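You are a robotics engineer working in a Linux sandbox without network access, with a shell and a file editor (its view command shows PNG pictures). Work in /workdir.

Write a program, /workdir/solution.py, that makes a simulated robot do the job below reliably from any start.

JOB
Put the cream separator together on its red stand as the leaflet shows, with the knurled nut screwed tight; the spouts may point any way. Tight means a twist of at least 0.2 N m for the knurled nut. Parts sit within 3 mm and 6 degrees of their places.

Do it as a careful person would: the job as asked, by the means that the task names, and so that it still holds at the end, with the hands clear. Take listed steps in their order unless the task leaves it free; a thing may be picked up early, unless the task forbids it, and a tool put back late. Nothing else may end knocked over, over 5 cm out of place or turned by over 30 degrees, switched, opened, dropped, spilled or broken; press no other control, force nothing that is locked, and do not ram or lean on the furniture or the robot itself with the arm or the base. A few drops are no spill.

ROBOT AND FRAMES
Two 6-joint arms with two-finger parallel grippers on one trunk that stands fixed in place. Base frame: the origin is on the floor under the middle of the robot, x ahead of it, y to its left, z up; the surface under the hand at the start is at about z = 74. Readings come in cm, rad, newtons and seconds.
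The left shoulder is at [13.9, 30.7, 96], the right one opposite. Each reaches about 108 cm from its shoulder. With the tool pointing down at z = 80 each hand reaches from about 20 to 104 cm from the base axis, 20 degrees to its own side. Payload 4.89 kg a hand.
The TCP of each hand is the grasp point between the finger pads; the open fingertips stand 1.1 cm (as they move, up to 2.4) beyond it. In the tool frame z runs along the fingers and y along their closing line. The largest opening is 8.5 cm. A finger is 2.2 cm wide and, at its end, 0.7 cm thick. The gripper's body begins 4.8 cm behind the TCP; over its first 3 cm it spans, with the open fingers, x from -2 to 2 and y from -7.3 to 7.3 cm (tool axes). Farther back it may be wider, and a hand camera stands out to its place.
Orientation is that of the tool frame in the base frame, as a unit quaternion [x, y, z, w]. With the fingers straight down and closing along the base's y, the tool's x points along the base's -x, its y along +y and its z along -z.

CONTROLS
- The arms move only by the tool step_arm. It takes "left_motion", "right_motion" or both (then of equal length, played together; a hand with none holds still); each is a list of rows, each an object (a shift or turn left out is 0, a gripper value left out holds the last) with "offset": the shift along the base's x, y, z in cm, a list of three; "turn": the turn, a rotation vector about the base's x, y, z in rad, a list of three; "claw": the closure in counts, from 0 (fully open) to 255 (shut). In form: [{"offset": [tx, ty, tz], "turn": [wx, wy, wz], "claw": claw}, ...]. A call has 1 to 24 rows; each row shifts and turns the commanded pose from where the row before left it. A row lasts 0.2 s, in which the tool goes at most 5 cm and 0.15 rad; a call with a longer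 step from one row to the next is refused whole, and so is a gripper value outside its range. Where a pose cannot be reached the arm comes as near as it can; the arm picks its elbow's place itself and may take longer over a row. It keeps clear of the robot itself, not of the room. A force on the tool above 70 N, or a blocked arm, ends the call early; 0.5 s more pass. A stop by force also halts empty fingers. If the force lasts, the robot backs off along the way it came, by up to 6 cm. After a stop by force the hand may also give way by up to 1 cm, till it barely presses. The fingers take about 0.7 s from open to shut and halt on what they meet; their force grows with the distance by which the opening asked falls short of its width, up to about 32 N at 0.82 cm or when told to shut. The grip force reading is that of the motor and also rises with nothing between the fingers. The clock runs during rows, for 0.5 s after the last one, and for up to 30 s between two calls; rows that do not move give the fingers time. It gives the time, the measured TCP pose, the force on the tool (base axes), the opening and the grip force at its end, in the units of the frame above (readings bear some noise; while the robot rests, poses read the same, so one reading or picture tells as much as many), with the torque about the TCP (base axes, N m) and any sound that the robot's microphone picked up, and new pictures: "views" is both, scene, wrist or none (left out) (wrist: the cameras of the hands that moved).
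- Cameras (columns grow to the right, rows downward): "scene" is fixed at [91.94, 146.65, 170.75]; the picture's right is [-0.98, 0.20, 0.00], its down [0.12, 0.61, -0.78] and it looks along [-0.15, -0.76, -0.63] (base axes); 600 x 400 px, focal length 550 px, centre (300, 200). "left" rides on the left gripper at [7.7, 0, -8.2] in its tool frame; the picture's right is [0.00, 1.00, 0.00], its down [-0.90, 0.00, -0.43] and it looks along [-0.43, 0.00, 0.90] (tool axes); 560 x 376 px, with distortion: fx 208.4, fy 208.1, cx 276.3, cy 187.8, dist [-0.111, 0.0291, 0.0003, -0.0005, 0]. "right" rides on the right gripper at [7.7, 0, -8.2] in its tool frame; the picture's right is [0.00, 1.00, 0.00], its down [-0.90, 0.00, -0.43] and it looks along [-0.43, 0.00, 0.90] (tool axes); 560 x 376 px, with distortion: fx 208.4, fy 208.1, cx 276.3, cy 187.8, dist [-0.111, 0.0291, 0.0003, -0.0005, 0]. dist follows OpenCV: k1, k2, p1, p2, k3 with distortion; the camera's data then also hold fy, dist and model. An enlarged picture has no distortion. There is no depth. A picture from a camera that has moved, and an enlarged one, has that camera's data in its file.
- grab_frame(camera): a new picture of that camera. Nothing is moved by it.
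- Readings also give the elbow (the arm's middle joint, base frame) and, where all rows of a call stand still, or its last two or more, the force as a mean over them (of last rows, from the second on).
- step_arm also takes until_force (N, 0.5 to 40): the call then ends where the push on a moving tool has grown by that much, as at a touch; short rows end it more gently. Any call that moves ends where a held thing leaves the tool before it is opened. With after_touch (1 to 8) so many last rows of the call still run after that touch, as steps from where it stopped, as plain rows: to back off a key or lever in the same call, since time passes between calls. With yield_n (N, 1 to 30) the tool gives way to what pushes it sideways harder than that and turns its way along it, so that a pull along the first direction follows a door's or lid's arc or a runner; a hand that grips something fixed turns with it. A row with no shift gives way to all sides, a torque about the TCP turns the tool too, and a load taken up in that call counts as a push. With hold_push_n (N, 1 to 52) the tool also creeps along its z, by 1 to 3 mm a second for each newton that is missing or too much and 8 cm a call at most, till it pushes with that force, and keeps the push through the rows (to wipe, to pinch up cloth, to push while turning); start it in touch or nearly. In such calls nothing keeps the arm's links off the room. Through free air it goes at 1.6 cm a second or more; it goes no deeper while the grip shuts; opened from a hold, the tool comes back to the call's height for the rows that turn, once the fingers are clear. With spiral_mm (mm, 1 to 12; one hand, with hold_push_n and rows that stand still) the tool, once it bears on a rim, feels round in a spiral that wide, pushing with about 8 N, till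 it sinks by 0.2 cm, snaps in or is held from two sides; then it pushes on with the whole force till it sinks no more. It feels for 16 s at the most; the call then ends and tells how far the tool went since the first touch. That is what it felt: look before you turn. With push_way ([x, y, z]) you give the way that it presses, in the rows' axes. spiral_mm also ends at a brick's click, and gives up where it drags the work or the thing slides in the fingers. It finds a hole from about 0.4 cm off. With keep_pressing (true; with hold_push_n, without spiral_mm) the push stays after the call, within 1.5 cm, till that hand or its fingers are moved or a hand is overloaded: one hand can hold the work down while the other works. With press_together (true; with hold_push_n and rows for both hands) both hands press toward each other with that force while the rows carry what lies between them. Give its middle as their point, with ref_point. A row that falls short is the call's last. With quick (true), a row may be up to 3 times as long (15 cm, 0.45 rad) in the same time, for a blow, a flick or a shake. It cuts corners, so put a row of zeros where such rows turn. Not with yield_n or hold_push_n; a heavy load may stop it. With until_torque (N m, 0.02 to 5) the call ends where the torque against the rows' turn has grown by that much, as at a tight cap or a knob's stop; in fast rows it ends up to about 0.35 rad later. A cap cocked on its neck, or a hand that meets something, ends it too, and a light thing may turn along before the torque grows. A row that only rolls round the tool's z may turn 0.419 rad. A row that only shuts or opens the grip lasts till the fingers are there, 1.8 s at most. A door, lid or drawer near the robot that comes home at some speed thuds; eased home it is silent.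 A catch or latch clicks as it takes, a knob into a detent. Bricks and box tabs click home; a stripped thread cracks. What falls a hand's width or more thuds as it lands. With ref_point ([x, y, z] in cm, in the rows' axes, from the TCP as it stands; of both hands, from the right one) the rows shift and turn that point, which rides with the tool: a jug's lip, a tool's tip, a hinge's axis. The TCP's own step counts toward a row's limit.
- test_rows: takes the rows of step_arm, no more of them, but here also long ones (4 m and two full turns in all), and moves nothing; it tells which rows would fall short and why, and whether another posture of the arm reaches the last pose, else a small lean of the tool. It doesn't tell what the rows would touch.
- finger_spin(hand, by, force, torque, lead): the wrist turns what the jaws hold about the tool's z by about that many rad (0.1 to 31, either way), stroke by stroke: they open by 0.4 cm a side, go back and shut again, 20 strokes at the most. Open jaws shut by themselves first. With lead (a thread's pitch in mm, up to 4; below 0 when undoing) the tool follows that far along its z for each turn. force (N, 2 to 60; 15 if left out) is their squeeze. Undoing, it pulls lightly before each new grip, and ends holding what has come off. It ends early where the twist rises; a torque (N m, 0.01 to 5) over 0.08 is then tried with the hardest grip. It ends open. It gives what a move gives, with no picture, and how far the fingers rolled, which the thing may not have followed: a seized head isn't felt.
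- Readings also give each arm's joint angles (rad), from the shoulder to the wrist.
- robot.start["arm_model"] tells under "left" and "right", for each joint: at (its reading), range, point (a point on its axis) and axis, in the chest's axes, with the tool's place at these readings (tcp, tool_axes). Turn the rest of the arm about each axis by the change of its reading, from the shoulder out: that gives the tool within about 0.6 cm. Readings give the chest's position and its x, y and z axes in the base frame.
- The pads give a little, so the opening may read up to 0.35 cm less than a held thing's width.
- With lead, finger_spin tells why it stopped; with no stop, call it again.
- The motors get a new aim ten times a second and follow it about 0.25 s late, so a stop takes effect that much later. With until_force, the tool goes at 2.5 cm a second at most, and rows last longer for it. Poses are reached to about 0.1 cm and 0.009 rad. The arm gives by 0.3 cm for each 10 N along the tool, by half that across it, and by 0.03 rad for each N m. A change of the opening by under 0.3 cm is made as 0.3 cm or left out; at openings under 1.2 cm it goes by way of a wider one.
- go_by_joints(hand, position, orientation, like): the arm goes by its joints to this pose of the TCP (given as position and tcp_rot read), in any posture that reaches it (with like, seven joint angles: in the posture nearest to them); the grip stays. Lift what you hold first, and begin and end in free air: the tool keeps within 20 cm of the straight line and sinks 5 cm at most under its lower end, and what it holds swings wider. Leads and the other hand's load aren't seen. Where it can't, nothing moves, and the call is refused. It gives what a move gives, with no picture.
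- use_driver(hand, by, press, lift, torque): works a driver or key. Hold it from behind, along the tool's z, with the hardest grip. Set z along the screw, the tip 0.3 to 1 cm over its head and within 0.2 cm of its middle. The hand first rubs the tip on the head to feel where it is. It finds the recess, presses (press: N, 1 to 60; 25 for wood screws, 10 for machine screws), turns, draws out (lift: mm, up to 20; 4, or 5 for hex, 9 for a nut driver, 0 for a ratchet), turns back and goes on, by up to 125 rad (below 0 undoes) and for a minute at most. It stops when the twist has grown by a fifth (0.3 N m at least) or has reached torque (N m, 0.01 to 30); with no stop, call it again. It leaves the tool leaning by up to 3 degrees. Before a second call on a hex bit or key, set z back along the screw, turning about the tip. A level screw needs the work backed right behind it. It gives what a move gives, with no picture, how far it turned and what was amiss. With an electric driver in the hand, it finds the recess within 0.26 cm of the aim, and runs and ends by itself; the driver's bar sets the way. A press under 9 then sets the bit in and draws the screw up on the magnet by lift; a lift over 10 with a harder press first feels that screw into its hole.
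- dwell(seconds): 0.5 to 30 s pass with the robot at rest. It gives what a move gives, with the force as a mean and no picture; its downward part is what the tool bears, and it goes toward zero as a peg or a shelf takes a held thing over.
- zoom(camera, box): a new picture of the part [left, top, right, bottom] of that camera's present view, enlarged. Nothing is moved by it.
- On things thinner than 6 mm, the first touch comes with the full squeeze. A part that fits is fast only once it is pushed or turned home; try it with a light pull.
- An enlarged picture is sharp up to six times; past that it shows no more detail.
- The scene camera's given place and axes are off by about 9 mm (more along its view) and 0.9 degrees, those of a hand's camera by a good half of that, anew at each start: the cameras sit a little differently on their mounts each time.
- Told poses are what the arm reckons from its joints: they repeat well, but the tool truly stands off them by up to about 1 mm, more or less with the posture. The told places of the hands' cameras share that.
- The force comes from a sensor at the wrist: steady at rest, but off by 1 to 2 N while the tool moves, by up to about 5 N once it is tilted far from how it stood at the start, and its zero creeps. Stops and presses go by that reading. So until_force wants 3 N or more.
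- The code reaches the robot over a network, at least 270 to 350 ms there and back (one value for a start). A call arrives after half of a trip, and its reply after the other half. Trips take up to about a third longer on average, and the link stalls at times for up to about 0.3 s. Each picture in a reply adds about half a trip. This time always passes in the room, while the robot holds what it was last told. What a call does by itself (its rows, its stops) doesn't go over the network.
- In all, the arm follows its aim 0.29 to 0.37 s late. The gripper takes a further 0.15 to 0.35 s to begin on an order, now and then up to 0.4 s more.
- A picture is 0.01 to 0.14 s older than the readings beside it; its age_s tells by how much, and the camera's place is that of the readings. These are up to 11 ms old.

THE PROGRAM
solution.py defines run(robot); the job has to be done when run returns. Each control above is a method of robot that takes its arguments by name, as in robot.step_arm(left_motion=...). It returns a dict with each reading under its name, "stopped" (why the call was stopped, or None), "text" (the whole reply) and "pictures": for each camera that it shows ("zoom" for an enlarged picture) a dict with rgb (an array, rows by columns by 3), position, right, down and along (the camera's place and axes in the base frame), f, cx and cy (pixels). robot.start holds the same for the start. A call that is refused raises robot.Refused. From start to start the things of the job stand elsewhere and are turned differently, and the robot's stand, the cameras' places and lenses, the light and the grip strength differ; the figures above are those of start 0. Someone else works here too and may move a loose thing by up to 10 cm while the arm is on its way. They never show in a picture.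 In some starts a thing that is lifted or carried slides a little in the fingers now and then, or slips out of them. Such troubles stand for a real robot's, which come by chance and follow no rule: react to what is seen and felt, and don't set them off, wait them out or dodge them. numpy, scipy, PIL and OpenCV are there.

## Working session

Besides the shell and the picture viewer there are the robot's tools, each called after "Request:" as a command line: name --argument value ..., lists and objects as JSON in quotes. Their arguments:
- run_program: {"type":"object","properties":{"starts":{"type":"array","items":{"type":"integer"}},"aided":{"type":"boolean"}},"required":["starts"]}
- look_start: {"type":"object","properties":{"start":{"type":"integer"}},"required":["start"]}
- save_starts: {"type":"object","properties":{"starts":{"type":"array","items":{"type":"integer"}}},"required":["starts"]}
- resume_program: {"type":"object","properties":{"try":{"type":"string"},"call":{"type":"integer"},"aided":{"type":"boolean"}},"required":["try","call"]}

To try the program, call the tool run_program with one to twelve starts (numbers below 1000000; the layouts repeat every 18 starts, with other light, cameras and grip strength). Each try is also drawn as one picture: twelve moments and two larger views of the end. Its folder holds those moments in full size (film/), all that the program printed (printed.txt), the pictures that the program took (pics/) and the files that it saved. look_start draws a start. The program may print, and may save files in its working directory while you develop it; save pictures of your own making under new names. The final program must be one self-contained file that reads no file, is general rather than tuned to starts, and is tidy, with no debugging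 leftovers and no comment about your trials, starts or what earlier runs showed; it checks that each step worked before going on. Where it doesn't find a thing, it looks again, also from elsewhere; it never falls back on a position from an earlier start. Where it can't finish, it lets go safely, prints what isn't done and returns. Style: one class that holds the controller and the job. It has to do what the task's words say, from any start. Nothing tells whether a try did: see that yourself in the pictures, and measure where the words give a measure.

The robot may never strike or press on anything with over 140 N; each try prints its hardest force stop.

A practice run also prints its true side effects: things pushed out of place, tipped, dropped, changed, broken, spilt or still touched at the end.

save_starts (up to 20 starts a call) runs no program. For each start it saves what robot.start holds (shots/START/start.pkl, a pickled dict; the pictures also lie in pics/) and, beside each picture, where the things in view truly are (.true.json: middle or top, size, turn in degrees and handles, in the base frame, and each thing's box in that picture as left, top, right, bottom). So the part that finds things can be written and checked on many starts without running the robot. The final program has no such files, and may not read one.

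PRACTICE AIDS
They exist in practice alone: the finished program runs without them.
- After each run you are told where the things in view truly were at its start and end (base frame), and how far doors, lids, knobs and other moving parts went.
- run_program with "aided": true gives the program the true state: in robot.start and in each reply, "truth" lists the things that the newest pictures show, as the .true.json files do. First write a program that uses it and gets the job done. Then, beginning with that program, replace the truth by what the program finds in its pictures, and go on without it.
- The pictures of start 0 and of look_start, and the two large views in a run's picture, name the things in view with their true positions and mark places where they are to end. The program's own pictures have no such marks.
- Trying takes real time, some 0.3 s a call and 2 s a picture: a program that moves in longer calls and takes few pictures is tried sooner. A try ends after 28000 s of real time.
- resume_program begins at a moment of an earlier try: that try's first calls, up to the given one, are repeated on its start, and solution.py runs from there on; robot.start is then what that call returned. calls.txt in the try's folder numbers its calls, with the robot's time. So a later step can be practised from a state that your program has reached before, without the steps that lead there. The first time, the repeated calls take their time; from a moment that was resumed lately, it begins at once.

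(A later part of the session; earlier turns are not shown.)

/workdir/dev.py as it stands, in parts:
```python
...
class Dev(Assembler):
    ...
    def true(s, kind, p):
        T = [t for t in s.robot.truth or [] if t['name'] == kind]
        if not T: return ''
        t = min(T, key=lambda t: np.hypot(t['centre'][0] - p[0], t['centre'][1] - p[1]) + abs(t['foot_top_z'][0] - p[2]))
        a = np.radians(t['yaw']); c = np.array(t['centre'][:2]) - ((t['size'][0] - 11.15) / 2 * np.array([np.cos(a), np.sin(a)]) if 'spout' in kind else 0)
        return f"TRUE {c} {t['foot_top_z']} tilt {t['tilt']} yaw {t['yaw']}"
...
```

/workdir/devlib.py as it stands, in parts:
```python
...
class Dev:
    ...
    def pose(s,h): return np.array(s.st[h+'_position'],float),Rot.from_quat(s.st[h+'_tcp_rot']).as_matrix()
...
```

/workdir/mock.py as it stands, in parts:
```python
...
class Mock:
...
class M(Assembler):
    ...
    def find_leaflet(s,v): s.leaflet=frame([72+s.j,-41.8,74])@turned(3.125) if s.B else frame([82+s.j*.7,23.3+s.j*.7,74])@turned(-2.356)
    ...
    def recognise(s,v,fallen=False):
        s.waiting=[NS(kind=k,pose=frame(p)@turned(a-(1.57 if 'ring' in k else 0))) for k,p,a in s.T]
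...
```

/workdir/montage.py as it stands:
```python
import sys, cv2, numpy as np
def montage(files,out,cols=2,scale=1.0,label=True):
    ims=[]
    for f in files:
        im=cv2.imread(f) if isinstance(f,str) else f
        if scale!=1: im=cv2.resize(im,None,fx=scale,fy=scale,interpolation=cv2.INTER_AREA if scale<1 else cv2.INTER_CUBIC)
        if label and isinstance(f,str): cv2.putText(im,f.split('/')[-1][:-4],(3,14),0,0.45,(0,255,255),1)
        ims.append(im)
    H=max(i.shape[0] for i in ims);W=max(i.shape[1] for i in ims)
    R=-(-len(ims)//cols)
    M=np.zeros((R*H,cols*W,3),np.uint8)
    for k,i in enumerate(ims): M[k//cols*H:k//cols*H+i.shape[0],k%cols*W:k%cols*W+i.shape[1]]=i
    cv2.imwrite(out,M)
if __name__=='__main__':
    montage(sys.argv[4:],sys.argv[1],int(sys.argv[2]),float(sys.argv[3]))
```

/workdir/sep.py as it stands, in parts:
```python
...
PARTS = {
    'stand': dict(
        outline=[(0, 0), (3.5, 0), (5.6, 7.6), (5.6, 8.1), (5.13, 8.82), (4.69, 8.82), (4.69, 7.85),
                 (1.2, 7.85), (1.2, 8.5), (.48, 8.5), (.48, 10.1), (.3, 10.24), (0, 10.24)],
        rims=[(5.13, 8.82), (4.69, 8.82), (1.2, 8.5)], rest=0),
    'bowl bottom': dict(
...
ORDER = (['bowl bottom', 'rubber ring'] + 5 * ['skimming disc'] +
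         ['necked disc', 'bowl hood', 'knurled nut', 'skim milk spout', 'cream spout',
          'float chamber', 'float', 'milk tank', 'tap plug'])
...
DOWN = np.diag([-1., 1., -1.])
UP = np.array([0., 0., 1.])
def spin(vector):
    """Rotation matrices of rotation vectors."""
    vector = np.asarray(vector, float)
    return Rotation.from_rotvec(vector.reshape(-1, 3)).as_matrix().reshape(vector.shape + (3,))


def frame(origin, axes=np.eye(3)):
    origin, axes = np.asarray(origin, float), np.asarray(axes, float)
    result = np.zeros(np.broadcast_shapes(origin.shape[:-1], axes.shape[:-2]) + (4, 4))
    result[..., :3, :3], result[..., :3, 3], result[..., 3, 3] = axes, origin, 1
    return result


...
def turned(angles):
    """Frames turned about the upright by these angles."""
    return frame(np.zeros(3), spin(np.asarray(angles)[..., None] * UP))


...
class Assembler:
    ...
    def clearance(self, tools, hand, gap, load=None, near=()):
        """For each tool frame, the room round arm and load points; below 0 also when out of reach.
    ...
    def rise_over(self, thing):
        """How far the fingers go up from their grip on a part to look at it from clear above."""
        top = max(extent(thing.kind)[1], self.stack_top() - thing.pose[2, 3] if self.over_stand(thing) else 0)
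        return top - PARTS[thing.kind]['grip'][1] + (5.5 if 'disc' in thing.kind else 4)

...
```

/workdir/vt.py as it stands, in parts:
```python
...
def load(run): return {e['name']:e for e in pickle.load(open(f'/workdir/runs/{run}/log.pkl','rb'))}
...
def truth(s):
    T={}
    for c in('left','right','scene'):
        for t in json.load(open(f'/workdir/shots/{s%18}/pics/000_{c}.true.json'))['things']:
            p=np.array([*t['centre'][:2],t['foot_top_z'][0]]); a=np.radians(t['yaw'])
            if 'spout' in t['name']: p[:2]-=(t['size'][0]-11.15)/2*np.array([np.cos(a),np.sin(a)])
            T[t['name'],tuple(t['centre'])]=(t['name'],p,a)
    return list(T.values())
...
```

View /tmp/m.png

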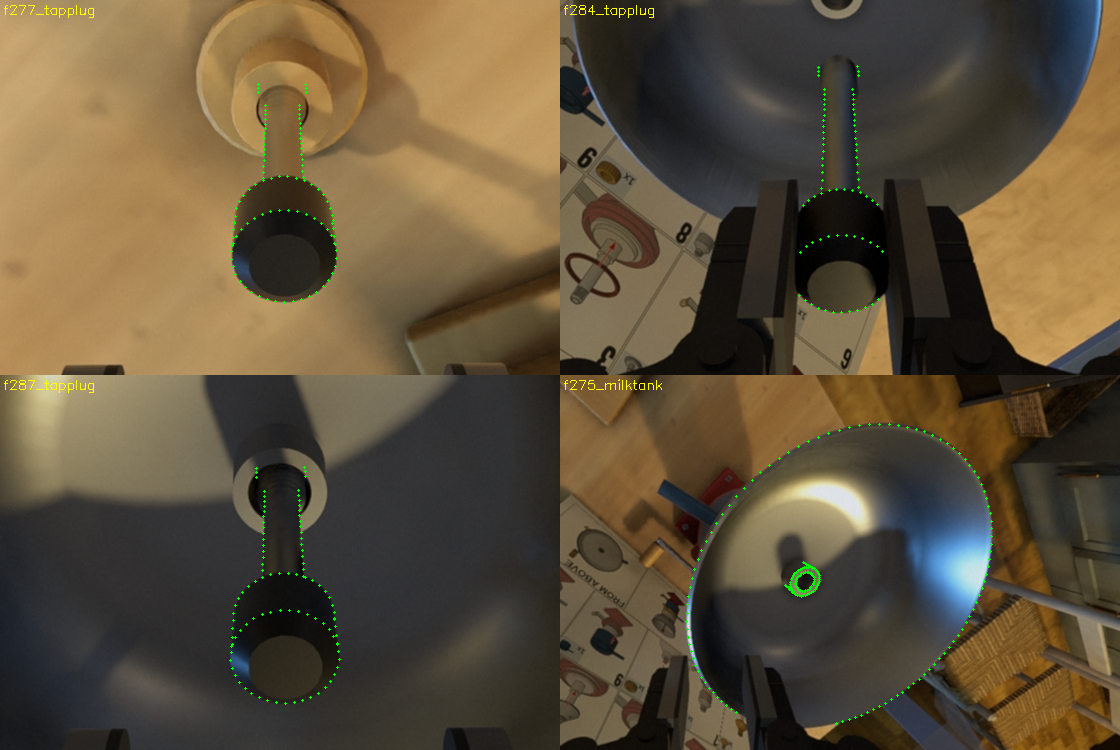

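```bash
cd /workdir && cat t9.py; cat t11.py; python3 -c "
import pickle,numpy as np
np.set_printoptions(precision=2,suppress=True,linewidth=200)
s=pickle.load(open('shots/3/start.pkl','rb'))
for k,v in s['arm_model']['right'].items(): print(k,np.array(v))
"; grep -h leaflet runs/011_start{3,4,7}/log.txt; python3 montage.py /tmp/m.png 2 1 shots/3/pics/000_scene.png shots/4/pics/000_scene.png shots/7/pics/000_scene.png shots/2/pics/000_scene.png
```

```text
from mock import *
for n in (3,4,7):
    r=Mock(n); A=M(r); r.A=A; A.B=True; A.T=truth(n); A.j=0; A.hand,A.helper='right','left'
    A.stack=[NS(kind='stand',pose=frame([72.55,-26.1,74]))]; A.find_leaflet(0); A.recognise(0)
    if n!=4: A.leaflet=pickle.load(open(f'tmp/s{n}.pkl','rb'))[3]
    else: A.leaflet=frame([74.8,-40,74])@turned(np.pi-.048)
    A.waiting=[t for t in A.waiting if t.kind in ORDER[10:]]
    th=[t for t in A.waiting if 'skim milk' in t.kind][0]; print(n,th.pose[:3,3],np.degrees(np.arctan2(*th.pose[1::-1,0])).round(),A.leaflet[:2,3])
    PARTS[th.kind]['pipe_']=PARTS[th.kind].pop('pipe')
    for rr in (8,9.5,10.6):
      for yaws in ((0,),(-.3,0,.3)):
        P=np.array(list(itertools.product(np.arange(-1.4,1.41,.05),np.arange(-1.4,1.41,.05),yaws)))
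        R=spin(P[:,2:]*UP)@spin(P[:,:1]*[1,0,0])@spin(-P[:,1:2]*[0,1,0])@DOWN
        T=th.pose@frame([rr,0,4.6],R)@frame([0,0,-1.6])
        c=np.concatenate([np.maximum(A.clearance(t,'right',3),A.clearance(t@turned(np.pi),'right',3)) for t in np.array_split(T,10)]); i=c.argmax(); b,rad,sl,_=A.arm(T[i:i+1],'right',3)
        print('  ',rr,round(c[i],1),P[i],'n>.5',(c>.5).sum(),'t',T[i,:3,2],'slack',sl,'P4',b[0,18])
    PARTS[th.kind]['pipe']=PARTS[th.kind]['pipe_']
from vt import *
import os,warnings; warnings.simplefilter("ignore")
np.set_printoptions(precision=2,suppress=True,linewidth=200)
def restore(n,run,state):
    A=make(n); vars(A).update({k:v for k,v in pickle.load(open(f'runs/{run}_start{n}/{state}','rb')).items()}); return A
def views_of(lst): return [NS(**v,fields={}) for v in lst]
if __name__=='__main__':
  import glob
  for n in (0,1,5,8):
    A=restore(n,'010',os.path.basename(sorted(glob.glob(f'runs/010_start{n}/state*'))[0])); S=pickle.load(open(f'runs/010_start{n}/seen.pkl','rb')); V_=views_of(S[0])
    print('start',n,len(V_))
    for kind,p,a in truth(n):
        foot=np.array(p,float)
        near=sorted((v for v in V_ if A.in_sight(v,foot[None]+UP*extent(kind)[1])[0]),key=lambda v:norm(A.eye(v)[:2,3]-foot[:2])/v.focal[0])[:3]
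        pose,q=A.fit(kind,frame(foot),near,(.3,.3,0,0,0,0),tries=60)
        r,h,t=TINTS[kind]; ang=np.arange(24)*np.pi/12; around=np.r_[pose[:2,3],74]+circle(extent(kind)[0]+2,0,ang)
        f=[np.nanmedian(A.colours(v,carry(pose,circle(r,h,ang)),[(kind,pose)]),0)-np.nanmedian(A.colours(v,around,[(kind,pose)]),0) for v in near]
        print(f'  {kind:16s} q{q:.2f} tint {A.tint_match(kind,pose,near):.2f}',np.nanmean(f,0),t,len(near))
at [-0.54 -0.12  0.    1.95  1.84  1.57 -0.54]
range [[-2.97  2.97]
 [-1.66  1.95]
 [ 0.    0.  ]
 [ 0.03  2.86]
 [-1.15  4.76]
 [-2.97  2.97]
 [-3.05  3.05]]
point [[  6.   -42.     0.  ]
 [ 13.09 -30.16   0.  ]
 [ 13.09 -30.16   0.  ]
 [  2.12 -38.86  42.21]
 [ 34.6  -58.3   32.01]
 [ 41.12 -47.41  32.01]
 [ 49.71 -52.56  22.03]]
axis [[ 0.    0.    1.  ]
 [ 0.51  0.86  0.  ]
 [ 0.    0.    0.  ]
 [ 0.51  0.86  0.  ]
 [-0.51 -0.86  0.  ]
 [-0.86  0.51 -0.  ]
 [ 0.   -0.   -1.  ]]
slides [False False False False False False False]
tcp [ 49.72 -52.58   7.82]
tool_axes [[-1.  0. -0.]
 [ 0.  1. -0.]
 [ 0. -0. -1.]]
  7     9 leaflet 1.52 [ 73.25 -43.07] 177.0
 24    34 leaflet 1.5 [ 72.58 -43.58] 177.6
  7     8 leaflet 1.81 [ 74.57 -40.31] 176.0
 24    34 leaflet 1.56 [ 74.72 -40.58] 173.8
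  7     9 leaflet 1.61 [ 73.73 -42.24] 178.4
 24    34 leaflet 1.41 [ 73.  -41.8] 179.8
```

View /tmp/m.png

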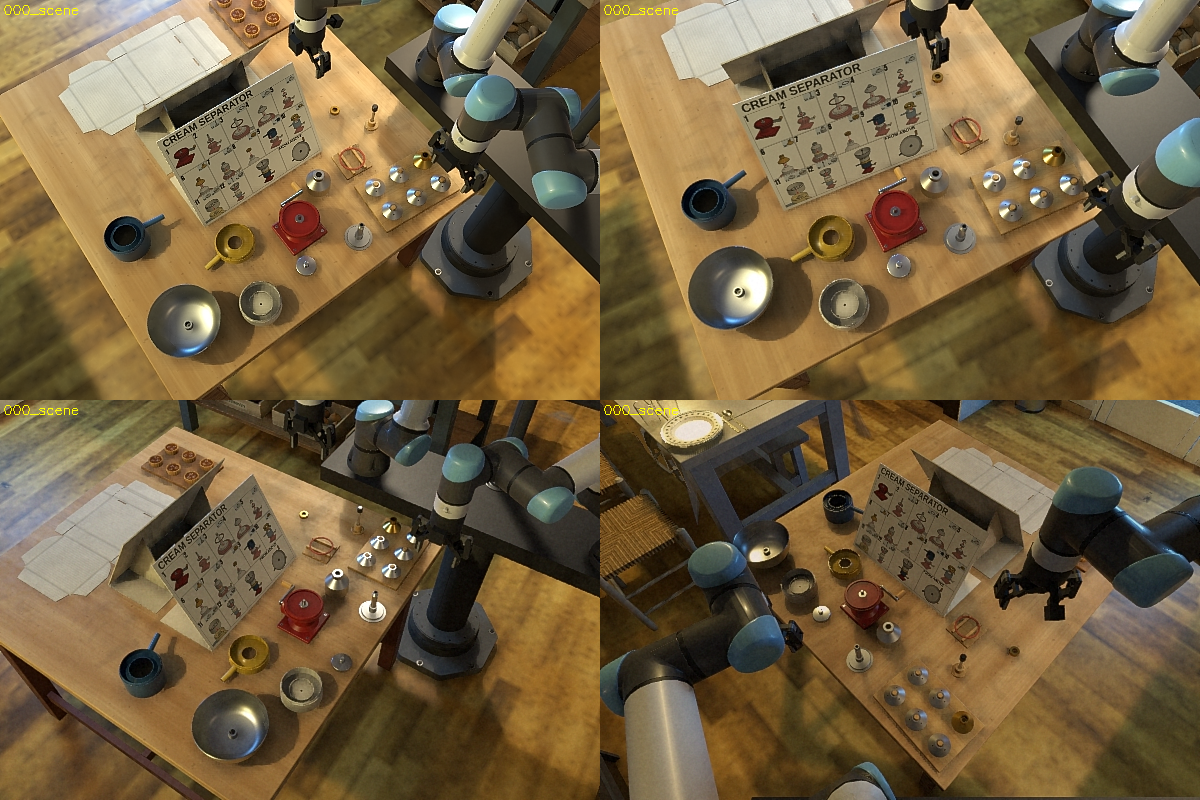

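```bash
cd /workdir && sed -n '/ADD skim/,/ADD cream/p' runs/011_start9/log.txt | cut -c1-210 | head -30; echo; sed -n '/ADD skim/,/ADD cream/p' runs/011_start10/log.txt | cut -c1-210 | head -16; echo; sed -n '/ADD float$/,/ADD milk/p' runs/011_start12/log.txt | cut -c1-210 | head -14; ls runs/011_start9/f0*skim*
```

```text
 24    37 ADD skim milk spout
 27    52    fit skim milk spout q0.85 [110.94  44.65  73.99] d [-0.08 -0.11 -0.01] tilt [-0.  0.] TRUE [110.92  44.59] [74.0, 81.1] tilt 0 yaw -104.0
 27    52    heading skim milk spout -100 aw -104.0
 27    52   grip skim milk spout [110.76  49.04  81.65   2.97   0.     0.8 ]
 30    62    fit skim milk spout q0.95 [110.98  44.63  74.01] d [ 0.04 -0.02  0.02] tilt [-0.  0.] TRUE [110.92  44.59] [74.0, 81.1] tilt 0 yaw -104.0
 32    68    play l 4 force=8 [110.81  48.98  81.74] F -2.9 0.4 -1.0 T -0.06 -0.37 -0.02 gap 3.6 
 33    69    play l 1 [110.82  48.99  81.73] F -2.0 0.8 -0.8 T -0.05 -0.36 -0.02 gap 2.64 
 36    73    HOLD [-2.3, 0.5, -2.7] [-0.03, -0.39, -0.05] 28.4 2.64 TRUE [110.77  44.67] [76.9, 84.0] tilt 0 yaw -105.0
 38    76    HOLD [-2.5, 0.3, -2.9] [0.0, -0.42, -0.03] 27.6 2.64 TRUE [110.77  44.67] [76.9, 84.0] tilt 0 yaw -105.0
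 40    79    HOLD [-2.3, 0.2, -3.0] [0.0, -0.41, -0.01] 27.7 2.64 TRUE [110.77  44.67] [76.9, 84.0] tilt 0 yaw -105.0
 42    82    HOLD [-2.3, 0.5, -2.8] [-0.03, -0.39, -0.04] 27.7 2.64 TRUE [110.77  44.67] [76.9, 84.0] tilt 0 yaw -105.0
 44    88    fit skim milk spout q0.89 [69.36 32.95 86.86] d [-0.27  0.04  0.1 ] tilt [-0.   1.5] TRUE [69.47 32.97] [86.7, 93.9] tilt 0 yaw -105.0
 47    95    play l 13 force=5 [69.6  37.28 90.98] F -2.5 0.5 -2.4 T -0.01 -0.36 -0.02 gap 2.64 
 47    95   lowered False foot over table 9.33 seat 8.10
 49    97    fit skim milk spout q0.32 [69.54 32.99 81.91] d [-0.07  0.03 -0.19] tilt [0.7 0.1] TRUE [71.22 31.76] [79.3, 91.0] tilt 17 yaw -106.0
 52   105    fit skim milk spout q0.40 [69.83 32.83 81.89] d [ 0.22 -0.12 -0.21] tilt [2.8 1.9] TRUE [71.22 31.76] [79.3, 91.0] tilt 17 yaw -106.0
 52   105    fit skim milk spout q0.60 [69.61 33.13 83.67] d [0.01 0.18 0.57] tilt [16.5 17. ] TRUE [71.22 31.76] [79.3, 91.0] tilt 17 yaw -106.0
 52   105   inspect skim milk spout False miss [0.01 0.18 1.57]
 55   108    fit skim milk spout q0.74 [69.7  33.22 83.68] d [0.08 0.09 0.  ] tilt [16.5 17. ] TRUE [71.22 31.76] [79.3, 91.0] tilt 17 yaw -106.0
 55   108    heading skim milk spout -103 aw -106.0
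 55   108 PRINT Trying again: the skim milk spout is out of reach
 58   111    fit skim milk spout q0.75 [69.69 33.25 83.68] d [-0.01  0.03  0.  ] tilt [16.5 17. ] TRUE [71.22 31.76] [79.3, 91.0] tilt 17 yaw -106.0
 58   111    heading skim milk spout -103 aw -106.0
 58   111 PRINT Trying again: the skim milk spout is out of reach
 61   114    fit skim milk spout q0.74 [69.7  33.21 83.68] d [ 0.02 -0.04  0.  ] tilt [16.5 17. ] TRUE [71.22 31.76] [79.3, 91.0] tilt 17 yaw -106.0
 61   114    heading skim milk spout -103 aw -106.0
 61   114 PRINT Trying again: the skim milk spout is out of reach
 64   117    fit skim milk spout q0.74 [69.66 33.22 83.68] d [-0.04  0.01  0.  ] tilt [16.5 17. ] TRUE [71.22 31.76] [79.3, 91.0] tilt 17 yaw -106.0
 64   117    heading skim milk spout -103 aw -106.0
 64   117 PRINT Trying again: the skim milk spout is out of reach

 27    47 ADD skim milk spout
 30    51    fit skim milk spout q0.80 [112.22  49.67  73.97] d [-0.25 -0.04 -0.01] tilt [-0.  0.] TRUE [112.32  49.7 ] [74.0, 81.1] tilt 0 yaw -123.0
 30    51    heading skim milk spout -120 aw -123.0
 30    51   grip skim milk spout [108.78  53.72  81.9   -2.62   0.     0.8 ]
 33    61    fit skim milk spout q0.93 [112.42  49.66  73.99] d [ 0.19 -0.01  0.02] tilt [-0.  0.] TRUE [112.32  49.7 ] [74.0, 81.1] tilt 0 yaw -123.0
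 35    66    play l 4 force=8 [108.94  53.77  81.9 ] F 0.4 -0.2 1.5 T -0.06 0.14 0.06 gap 1.41 
 36    68    play l 1 [108.93  53.78  81.93] F 0.5 0.5 2.3 T 0.04 0.21 0.09 gap 0.76 
 39    71    HOLD [0.7, 0.0, -0.4] [0.02, 0.14, 0.06] 29.3 0.72 TRUE [112.51  49.24] [76.6, 86.4] tilt 9 yaw -125.0
 41    74    HOLD [0.9, 0.0, -0.4] [0.03, 0.15, 0.06] 29.6 0.72 TRUE [112.51  49.24] [76.6, 86.5] tilt 10 yaw -125.0
 43    77    HOLD [0.7, -0.2, -0.5] [0.06, 0.12, 0.08] 29.5 0.72 TRUE [112.51  49.24] [76.6, 86.5] tilt 10 yaw -125.0
 45    80    HOLD [0.7, -0.1, -0.3] [0.02, 0.15, 0.07] 29.0 0.72 TRUE [112.51  49.24] [76.6, 86.5] tilt 10 yaw -125.0
 48    89    fit skim milk spout q0.88 [69.8  31.97 87.87] d [ 0.23 -0.94  1.07] tilt [-8.9 -3.6] TRUE [69.61 32.54] [86.5, 96.5] tilt 10 yaw -125.0
 51    98    play l 14 force=5 [66.36 36.76 90.09] F 0.0 0.2 0.8 T -0.01 0.25 0.06 gap 0.72 
 51    98   lowered False foot over table 8.31 seat 8.10
 53   101    fit skim milk spout q0.94 [69.64 32.89 82.18] d [ 0.03 -0.02  0.1 ] tilt [-0.   0.2] TRUE [69.66 32.87] [82.1, 89.2] tilt 0 yaw -124.0
 53   101   inspect skim milk spout True miss [ 0.03 -0.02  0.1 ]

238   561 ADD float
238   561   grip float [68.26 43.91 78.07  1.57  0.    0.6 ]
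241   570    fit float q0.66 [68.18 43.23 73.98] d [-0.08  0.13 -0.01] tilt [0. 0.] TRUE [68.2 43.2] [74.0, 76.8] tilt 0 yaw -126.0
243   575    play l 4 force=8 [68.2  44.01 78.12] F 0.3 -1.3 1.0 T 0.24 0.06 -0.02 gap 3.19 
244   577    play l 1 [68.2  44.01 78.09] F 0.3 -1.4 0.9 T 0.25 0.06 -0.02 gap 1.36 
247   584    fit float q0.75 [69.98 32.68 98.27] d [ 0.13 -0.21  0.08] tilt [-0.2 -1. ] TRUE [69.9 32.7] [97.9, 100.9] tilt 2 yaw -123.0
250   591    play l 15 force=5 [69.95 33.98 96.88] F 0.8 -1.2 0.7 T 0.21 0.12 -0.07 gap 1.36 | STOP row 12 (left hand): the force on the tool ch
250   591   lowered True foot over table 18.83 seat 18.50
252   593    fit float q0.80 [69.93 32.99 98.18] d [-0.05  0.03  0.06] tilt [0.4 0.3] TRUE [69.9 33. ] [97.9, 100.8] tilt 0 yaw -123.0
253   598    play l 15 force=5 [69.9  33.95 96.85] F 0.6 -1.3 0.8 T 0.18 0.1 -0.06 gap 1.36 | STOP row 12 (left hand): the force on the tool ch
253   598   lowered True foot over table 18.86 seat 18.50
255   599    fit float q0.81 [69.94 32.97 98.15] d [ 0.01 -0.03  0.03] tilt [0.7 0.3] TRUE [69.9 33. ] [97.8, 100.7] tilt 0 yaw -123.0
258   606    play l 15 force=5 [70.02 34.04 96.82] F 0.6 -1.2 0.9 T 0.23 0.1 -0.05 gap 1.36 | STOP row 11 (left hand): the force on the tool ch
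258   606   lowered True foot over table 18.87 seat 18.50
runs/011_start9/f027_skimmilks.png
runs/011_start9/f030_skimmilks.png
runs/011_start9/f044_skimmilks.png
runs/011_start9/f049_skimmilks.png
runs/011_start9/f052_skimmilks.png
runs/011_start9/f055_skimmilks.png
runs/011_start9/f058_skimmilks.png
runs/011_start9/f061_skimmilks.png
runs/011_start9/f064_skimmilks.png
runs/011_start9/f067_skimmilks.png
runs/011_start9/f070_skimmilks.png
```

```bash
cd /workdir && timeout 500 python3 t9.py; python3 - <<'E'
import json,glob
for n in (0,3,4,7):
    for f in glob.glob(f'shots/{n}/pics/*scene*.true.json'):
        T=json.load(open(f)); T=T if isinstance(T,list) else T.get('things',T)
        for t in T:
            if any(k in t['name'] for k in ('leaflet','spout','tank','chamber','plug')): print(n,{k:v for k,v in t.items() if k!='box'})
E
```

```text
3 [112.57 -50.91  74.  ] 176.0 [ 70.97 -42.38]
   8 -2.2 [ 0.75 -0.4   0.  ] n>.5 0 t [ 0.34 -0.65 -0.67] slack [0.08] P4 [ 86.19 -47.69  91.08]
   8 -2.1 [ 0.9 -0.2  0.3] n>.5 0 t [ 0.37 -0.7  -0.61] slack [0.07] P4 [ 86.11 -46.58  88.86]
   9.5 -0.9 [ 0.85 -0.35  0.  ] n>.5 0 t [ 0.29 -0.73 -0.62] slack [0.15] P4 [ 86.16 -45.87  90.05]
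   9.5 -0.9 [ 0.85 -0.35  0.  ] n>.5 0 t [ 0.29 -0.73 -0.62] slack [0.15] P4 [ 86.16 -45.87  90.05]
   10.6 -0.1 [ 0.9 -0.3  0. ] n>.5 0 t [ 0.24 -0.77 -0.59] slack [0.07] P4 [ 86.27 -44.89  89.94]
   10.6 -0.1 [ 0.9 -0.3  0. ] n>.5 0 t [ 0.24 -0.77 -0.59] slack [0.07] P4 [ 86.27 -44.89  89.94]
4 [110.83 -49.88  74.  ] -162.0 [ 74.8 -40. ]
   8 -4.6 [ 0.9  -0.05  0.  ] n>.5 0 t [ 0.29 -0.73 -0.62] slack [0.04] P4 [ 86.12 -47.74  89.93]
   8 -4.6 [ 0.9  -0.05  0.  ] n>.5 0 t [ 0.29 -0.73 -0.62] slack [0.04] P4 [ 86.12 -47.74  89.93]
   9.5 -4.4 [0.95 0.   0.  ] n>.5 0 t [ 0.25 -0.77 -0.58] slack [0.49] P4 [ 85.65 -47.11  89.17]
   9.5 -4.1 [ 0.85 -0.2  -0.3 ] n>.5 0 t [ 0.21 -0.73 -0.65] slack [0.02] P4 [ 86.23 -48.02  91.66]
   10.6 -3.9 [ 0.1  -0.15  0.  ] n>.5 0 t [ 0.17 -0.05 -0.98] slack [0.34] P4 [ 83.04 -63.63 102.19]
   10.6 -3.8 [ 0.1  -0.15  0.3 ] n>.5 0 t [ 0.18  0.01 -0.98] slack [0.35] P4 [ 82.68 -64.8  102.27]
7 [111.28 -50.83  74.  ] -159.0 [ 73.91 -41.76]
   8 -4.9 [ 0.95 -0.05  0.  ] n>.5 0 t [ 0.34 -0.74 -0.58] slack [0.13] P4 [ 85.8  -48.7   88.04]
   8 -4.9 [0.95 0.2  0.3 ] n>.5 0 t [ 0.34 -0.75 -0.57] slack [0.01] P4 [ 85.89 -48.5   87.71]
   9.5 -4.8 [0.95 0.   0.  ] n>.5 0 t [ 0.29 -0.76 -0.58] slack [0.68] P4 [ 85.29 -48.72  88.53]
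   9.5 -4.3 [ 0.9 -0.2 -0.3] n>.5 0 t [ 0.25 -0.75 -0.61] slack [0.06] P4 [ 86.01 -48.86  89.89]
   10.6 -4.1 [ 0.05 -0.2   0.  ] n>.5 0 t [ 0.2   0.03 -0.98] slack [0.06] P4 [ 82.48 -66.51 101.98]
   10.6 -4.1 [ 0.9  -0.15 -0.3 ] n>.5 0 t [ 0.2  -0.76 -0.61] slack [0.17] P4 [ 85.95 -48.96  90.64]
0 {'name': 'skim milk spout', 'centre': [108.9, 44.1, 77.5], 'size': [17.1, 11.2, 7.1], 'yaw': -140.0, 'tilt': 0, 'foot_top_z': [74.0, 81.1]}
0 {'name': 'cream spout', 'centre': [85.5, 40.4, 75.6], 'size': [16.1, 11.2, 3.3], 'yaw': 42.0, 'tilt': 0, 'foot_top_z': [74.0, 77.3]}
0 {'name': 'float chamber', 'centre': [77.0, 56.8, 76.3], 'size': [11.2, 11.2, 4.7], 'yaw': -142.0, 'tilt': 0, 'foot_top_z': [74.0, 78.7]}
0 {'name': 'milk tank', 'centre': [90.5, 67.5, 77.9], 'size': [18.0, 17.5, 7.9], 'yaw': -135.0, 'tilt': 0, 'foot_top_z': [74.0, 81.9]}
0 {'name': 'tap plug', 'centre': [49.9, 0.2, 79.5], 'size': [1.8, 1.8, 9.5], 'yaw': -109.0, 'tilt': 0, 'foot_top_z': [74.8, 84.3]}
3 {'name': 'skim milk spout', 'centre': [109.6, -50.7, 77.5], 'size': [17.1, 11.2, 7.1], 'yaw': 176.0, 'tilt': 0, 'foot_top_z': [74.0, 81.1]}
3 {'name': 'cream spout', 'centre': [91.8, -32.7, 75.6], 'size': [16.1, 11.2, 3.3], 'yaw': 7.0, 'tilt': 0, 'foot_top_z': [74.0, 77.3]}
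3 {'name': 'float chamber', 'centre': [93.4, -14.8, 76.3], 'size': [11.2, 11.2, 4.7], 'yaw': -174.0, 'tilt': 0, 'foot_top_z': [74.0, 78.7]}
3 {'name': 'milk tank', 'centre': [111.6, -21.3, 77.9], 'size': [18.0, 17.5, 7.9], 'yaw': 176.0, 'tilt': 0, 'foot_top_z': [74.0, 81.9]}
3 {'name': 'tap plug', 'centre': [33.9, -40.8, 79.5], 'size': [1.8, 1.8, 9.5], 'yaw': -158.0, 'tilt': 0, 'foot_top_z': [74.8, 84.3]}
4 {'name': 'skim milk spout', 'centre': [108.0, -50.8, 77.5], 'size': [17.1, 11.2, 7.1], 'yaw': -162.0, 'tilt': 0, 'foot_top_z': [74.0, 81.1]}
4 {'name': 'cream spout', 'centre': [90.5, -29.3, 75.6], 'size': [16.1, 11.2, 3.3], 'yaw': 4.0, 'tilt': 0, 'foot_top_z': [74.0, 77.3]}
4 {'name': 'float chamber', 'centre': [91.9, -13.5, 76.3], 'size': [11.2, 11.2, 4.7], 'yaw': 170.0, 'tilt': 0, 'foot_top_z': [74.0, 78.7]}
4 {'name': 'milk tank', 'centre': [112.1, -27.1, 77.9], 'size': [18.0, 17.5, 7.9], 'yaw': 179.0, 'tilt': 0, 'foot_top_z': [74.0, 81.9]}
4 {'name': 'tap plug', 'centre': [34.8, -33.0, 79.5], 'size': [1.8, 1.8, 9.5], 'yaw': -155.0, 'tilt': 0, 'foot_top_z': [74.8, 84.3]}
7 {'name': 'skim milk spout', 'centre': [108.5, -51.9, 77.5], 'size': [17.1, 11.2, 7.1], 'yaw': -159.0, 'tilt': 0, 'foot_top_z': [74.0, 81.1]}
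7 {'name': 'cream spout', 'centre': [93.0, -32.2, 75.6], 'size': [16.1, 11.2, 3.3], 'yaw': -6.0, 'tilt': 0, 'foot_top_z': [74.0, 77.3]}
7 {'name': 'float chamber', 'centre': [92.1, -14.0, 76.3], 'size': [11.2, 11.2, 4.7], 'yaw': -169.0, 'tilt': 0, 'foot_top_z': [74.0, 78.7]}
7 {'name': 'milk tank', 'centre': [111.4, -21.5, 77.9], 'size': [18.0, 17.5, 7.9], 'yaw': -177.0, 'tilt': 0, 'foot_top_z': [74.0, 81.9]}
7 {'name': 'tap plug', 'centre': [31.8, -31.2, 79.5], 'size': [1.8, 1.8, 9.5], 'yaw': 159.0, 'tilt': 0, 'foot_top_z': [74.8, 84.3]}
```

```bash
cd /workdir
cat mock.py | head -70; cat > t12.py <<'E'
from mock import *
def scene(n):
    r=Mock(n); A=M(r); r.A=A; A.B=True; A.T=truth(n); A.j=0; A.hand,A.helper='right','left'
    A.stack=[NS(kind='stand',pose=frame([72.55,-26.1,74]))]; A.find_leaflet(0); A.recognise(0)
    x,y,a={3:(72.58,-43.58,177.6),4:(74.72,-40.58,173.8),7:(73,-41.8,179.8)}[n]; A.leaflet=frame([x,y,74])@turned(np.radians(a))
    A.waiting=[t for t in A.waiting if t.kind in ORDER[10:]]
    A.stack.append(NS(kind='bowl hood',pose=frame([72.55,-26.1,84.5])))
    return A,[t for t in A.waiting if 'skim milk' in t.kind][0]
if __name__=='__main__':
  for n in (3,4,7):
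    A,th=scene(n); print(n,th.pose[:3,3]); PARTS[th.kind].pop('pipe',0); c0=th.pose[:3,3].copy()
    for head in (170,160,150,140,130,120,110):
      th.pose=frame(c0)@turned(np.radians(head)); out=[]
      for rr in (8.5,10):
        P=np.array(list(itertools.product(np.arange(-1.3,1.31,.1),np.arange(-1,1.01,.1))))
        R=spin(P[:,:1]*[1,0,0])@spin(-P[:,1:2]*[0,1,0])@DOWN
        T=th.pose@frame([rr,0,4.6],R)@frame([0,0,-1.4])
        c=np.maximum(A.clearance(T,'right',3),A.clearance(T@turned(np.pi),'right',3)); i=c.argmax()
        out.append(f'r{rr} {c[i]:.1f} {P[i]} n>1.5 {(c>1.5).sum()}')
      print('  ',head,*out)
    PARTS[th.kind]['pipe']=(4.6,11.6)
E
python3 t12.py
```

```text
"""kinematic stand-in for planner debugging: vision answers from truth"""
from vt import *
class Refused(Exception): pass
class Mock:
    Refused=Refused
    def __init__(s,n):
        s.start=pickle.load(open(f'shots/{n}/start.pkl','rb')); s.st={k:v for k,v in s.start.items()}; s.t=0; s.A=None; s.calls=0; s.minroom=[]
    def step_arm(s,until_force=None,until_torque=None,**k):
        (h,rows),=k.items(); h=h.split('_')[0]; A=s.A; assert 0<len(rows)<=24; s.st=dict(s.st); s.st['stopped']=None; s.t+=.9; s.calls+=1
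        T=frame(s.st[h+'_position'],Rotation.from_quat(s.st[h+'_tcp_rot']).as_matrix())
        for r in rows:
            o,w=np.array(r.get('offset',[0,0,0])),np.array(r.get('turn',[0,0,0.]))
            assert norm(o)<=5 and (norm(w)<=.15 or (norm(o)==0 and norm(w)<.419)),r
            T=frame(T[:3,3]+o,spin(w)@T[:3,:3]); s.t+=max(.2,norm(o)/2.5 if until_force else 0)
            if A.arm(T[None],h,0)[2][0]<-1: print('   UNREACH',h,T[:3,3],A.arm(T[None],h,0)[2])
            if 'claw' in r:
                s.st[h+'_finger_gap']=max(8.5*(1-r['claw']/255),s.width if r['claw']==255 and len(rows)==1 else 0); s.t+=1 if len(r)==1 else 0
            if until_force and A.held and (T@A.held.grip)[2,3]<A.seat_of(A.held.kind)[2,3]+(.85 if 'nut' in A.held.kind else 0): s.st['stopped']='force'; break
            if until_torque:
                s.rolled+=norm(w)
                if s.rolled>33: s.st['stopped']='torque'; break
        s.st[h+'_position']=T[:3,3]; s.st[h+'_tcp_rot']=Rotation.from_matrix(T[:3,:3]).as_quat(); return s.st
    def zoom(s,camera,box): s.t+=.6; return {'pictures':{'zoom':s.start['pictures'][camera]}}
    def grab_frame(s,camera): s.t+=.6; return s.start
class M(Assembler):
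    def spot_stand(s,v): return np.array([72.55,-26.1,74] if s.B else [69.65,32.95,74]),2
    def find_leaflet(s,v): s.leaflet=frame([72+s.j,-41.8,74])@turned(3.125) if s.B else frame([82+s.j*.7,23.3+s.j*.7,74])@turned(-2.356)
    def calibrate(s,v): return True
    def recognise(s,v,fallen=False):
        s.waiting=[NS(kind=k,pose=frame(p)@turned(a-(1.57 if 'ring' in k else 0))) for k,p,a in s.T]
    def fit(s,kind,pose,*a,**k): return pose,.9
    def tint_match(s,*a): return 1
    def shows_rubber(s,*a): return True
    def twist_home(s,*a): return True
    def with_heading(s,k,p,v): return p
    def take(s,t): s.robot.width=PARTS[t.kind]['grip'][3]; super().take(t); q=s.poses_of(s.tool()[None],s.hand)[0]; s.note.append(f"{t.kind[:8]} y{q[3]:.1f} t{-q[5]:.1f} r{s.clearance(frame(-3*UP)@s.tool()[None],s.hand,2,near=s.waiting[:0]+[t])[0]:.1f}")
    def hold_hood(s,t):
        s.robot.width=7.2; super().hold_hood(t); s.robot.width=2.95; s.robot.rolled=0; q=s.poses_of(s.tool(s.helper)[None],s.helper)[0]; s.note.append(f"HOLD y{q[3]:.2f} t{-q[5]:.1f} r{s.clearance(s.tool(s.helper)[None],s.helper,8,near=s.stack)[0]:.1f}")
    def roll_rows(s,a,st):
        if a>0 and not s.note[-1].startswith('str'): s.note.append(f'stroke {a:.1f}')
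        return super().roll_rows(a,st)
if __name__=='__main__':
  for n in map(int,sys.argv[1:]):
    r=Mock(n); A=M(r); r.A=A; A.B=n in(3,4,7); A.T=truth(n); A.note=[]; A.j=(n%3-1)*2; t0=time.time(); r.width=0
    if len(A.T)!=16: print(n,'truth has',len(A.T),'missing',set(ORDER)-{t[0] for t in A.T})
    A.run(); print(n,f't={r.t:.0f} calls={r.calls} cpu={time.time()-t0:.0f}','|'.join(A.note))
3 [112.57 -50.91  74.  ]
   170 r8.5 -0.0 [ 0.8 -0.5] n>1.5 0 r10 1.4 [ 0.8 -0.4] n>1.5 0
   160 r8.5 0.6 [ 0.8 -0.7] n>1.5 0 r10 2.1 [ 0.8 -0.6] n>1.5 3
   150 r8.5 0.7 [ 0.5 -0.8] n>1.5 0 r10 1.9 [ 0.4 -0.6] n>1.5 2
   140 r8.5 1.4 [ 0.3 -0.9] n>1.5 0 r10 2.8 [ 0.3 -0.8] n>1.5 5
   130 r8.5 0.5 [-0.1 -0.9] n>1.5 0 r10 2.6 [ 0.  -0.8] n>1.5 4
   120 r8.5 0.5 [-0.4 -0.9] n>1.5 0 r10 2.1 [-0.3 -0.8] n>1.5 2
   110 r8.5 -1.6 [-0.7 -0.7] n>1.5 0 r10 0.8 [-0.6 -0.7] n>1.5 0
4 [110.83 -49.88  74.  ]
   170 r8.5 -0.1 [ 0.8 -0.4] n>1.5 0 r10 0.8 [ 1.  -0.4] n>1.5 0
   160 r8.5 0.6 [ 0.8 -0.6] n>1.5 0 r10 2.1 [ 0.8 -0.5] n>1.5 1
   150 r8.5 1.3 [ 0.6 -0.7] n>1.5 0 r10 2.0 [ 0.7 -0.7] n>1.5 4
   140 r8.5 1.2 [ 0.3 -0.7] n>1.5 0 r10 1.6 [ 0.3 -0.6] n>1.5 1
   130 r8.5 0.7 [ 0.1 -0.8] n>1.5 0 r10 1.2 [ 0.1 -0.7] n>1.5 0
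   120 r8.5 0.9 [-0.2 -0.8] n>1.5 0 r10 0.9 [-0.2 -0.7] n>1.5 0
   110 r8.5 -0.5 [-0.5 -0.7] n>1.5 0 r10 0.6 [-0.4 -0.6] n>1.5 0
7 [111.28 -50.83  74.  ]
   170 r8.5 -1.6 [ 0.7 -0.4] n>1.5 0 r10 -0.2 [ 0.9 -0.4] n>1.5 0
   160 r8.5 -0.2 [ 0.8 -0.6] n>1.5 0 r10 0.7 [ 0.7 -0.5] n>1.5 0
   150 r8.5 0.5 [ 0.6 -0.7] n>1.5 0 r10 1.2 [ 0.7 -0.7] n>1.5 0
   140 r8.5 0.2 [ 0.4 -0.9] n>1.5 0 r10 1.8 [ 0.4 -0.8] n>1.5 2
   130 r8.5 0.6 [ 0.1 -0.9] n>1.5 0 r10 1.7 [ 0.1 -0.8] n>1.5 2
   120 r8.5 -0.5 [-0.3 -0.9] n>1.5 0 r10 1.6 [-0.2 -0.9] n>1.5 1
   110 r8.5 -1.3 [-0.5 -0.7] n>1.5 0 r10 -0.1 [-0.5 -0.7] n>1.5 0
```

```bash
cd /workdir && ls
```

```text
__pycache__
build.sh
dev.py
devlib.py
e1.py
e2.py
e3.py
e4.py
e5.py
e6.py
ed.py
geo.py
mock.py
montage.py
pics
plan.py
runs
sep.py
shots
solution.py
src
start0
t1.py
t10.py
t11.py
t12.py
t2.py
t3.py
t4.py
t5.py
t6.py
t7.py
t8.py
t9.py
tmp
vt.py
```

```bash
cd /workdir && cat > t13.py <<'E'
from t12 import *
for n in (4,7):
    A,th=scene(n); print(n,th.pose[:3,3]); radius, low, high, width, opening = PARTS[th.kind]['grip']
    grips,tilts=A.grips(radius,low,high,width,(0,-.2,-.4,-.6,-.8,.2,.4,-.95,.6,.8))
    around=(turned(np.arange(24)*np.pi/12)[None]@grips[:,None]).reshape(-1,4,4)
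    print('     ',*[f'{x:10d}' for x in range(100,111,2)])
    for y in range(-38,-53,-2):
        out=[]
        for x in range(100,111,2):
            th.pose=frame([x,y,74])@turned(np.radians(150)); T=th.pose@around
            c=np.minimum(A.clearance(T,'right',opening,near=[th]),A.clearance(frame(UP*A.rise_over(th))@T,'right',opening)); i=c.argmax()
            out.append(f'{c[i]:5.1f}/{tilts[i//24]:4.1f}')
        print(f'{y:5d}',*out)
E
python3 t13.py
```

```text
4 [110.83 -49.88  74.  ]
             100        102        104        106        108        110
  -38   3.0/-0.6   3.0/-0.6   3.5/-0.6   3.6/ 0.6   2.3/-0.8   1.7/-0.8
  -40   2.2/-0.6   2.4/-0.6   2.9/-0.6   3.2/-0.8   3.2/-0.8   0.0/-0.8
  -42   2.0/-0.4   1.0/-0.6   1.4/-0.6   2.1/-0.8   2.3/-0.9  -1.7/-0.8
  -44   2.6/-0.8   1.6/-0.8   0.5/-0.6   0.4/-0.8   0.6/-0.9  -3.2/ 0.8
  -46   2.6/-0.9   1.2/-0.8   1.1/-0.9   1.3/-0.9  -1.1/-0.8  -4.9/ 0.8
  -48   1.8/-0.9  -0.5/-0.8  -0.3/-0.8   0.1/-0.8  -2.8/-0.8  -6.6/ 0.8
  -50   0.1/-0.8  -1.4/-0.2  -2.0/-0.8  -0.6/-0.9  -4.5/-0.8  -8.0/-0.6
  -52  -1.6/-0.8  -1.7/-0.2  -2.6/-0.9  -2.4/-0.9  -6.2/-0.8  -8.0/-0.6
7 [111.28 -50.83  74.  ]
             100        102        104        106        108        110
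  -38   3.7/-0.4   3.0/-0.6   3.6/ 0.6   3.6/ 0.6   3.2/-0.8   1.8/-0.8
  -40   4.0/-0.6   3.3/-0.6   3.0/-0.6   3.2/-0.8   3.2/-0.8   0.2/ 0.8
  -42   4.3/-0.6   3.7/-0.8   2.3/-0.6   2.4/-0.8   2.4/-0.9  -1.5/ 0.8
  -44   3.0/-0.8   3.0/-0.8   1.1/-0.8   0.7/-0.9   0.7/-0.9  -3.2/ 0.8
  -46   3.5/-0.9   1.4/-0.8   1.1/-0.9   1.5/-0.9  -1.0/-0.9  -4.8/ 0.8
  -48   1.8/-0.9  -0.3/-0.8  -0.3/-0.8   0.8/-0.9  -2.7/-0.8  -6.5/ 0.8
  -50   0.1/-0.9  -1.7/-0.2  -1.1/-0.8  -0.6/-0.9  -4.3/-0.8  -8.0/-0.6
  -52  -1.6/-0.9  -2.1/-0.2  -2.5/-0.9  -2.3/-0.9  -6.0/-0.8  -8.0/-0.6
```

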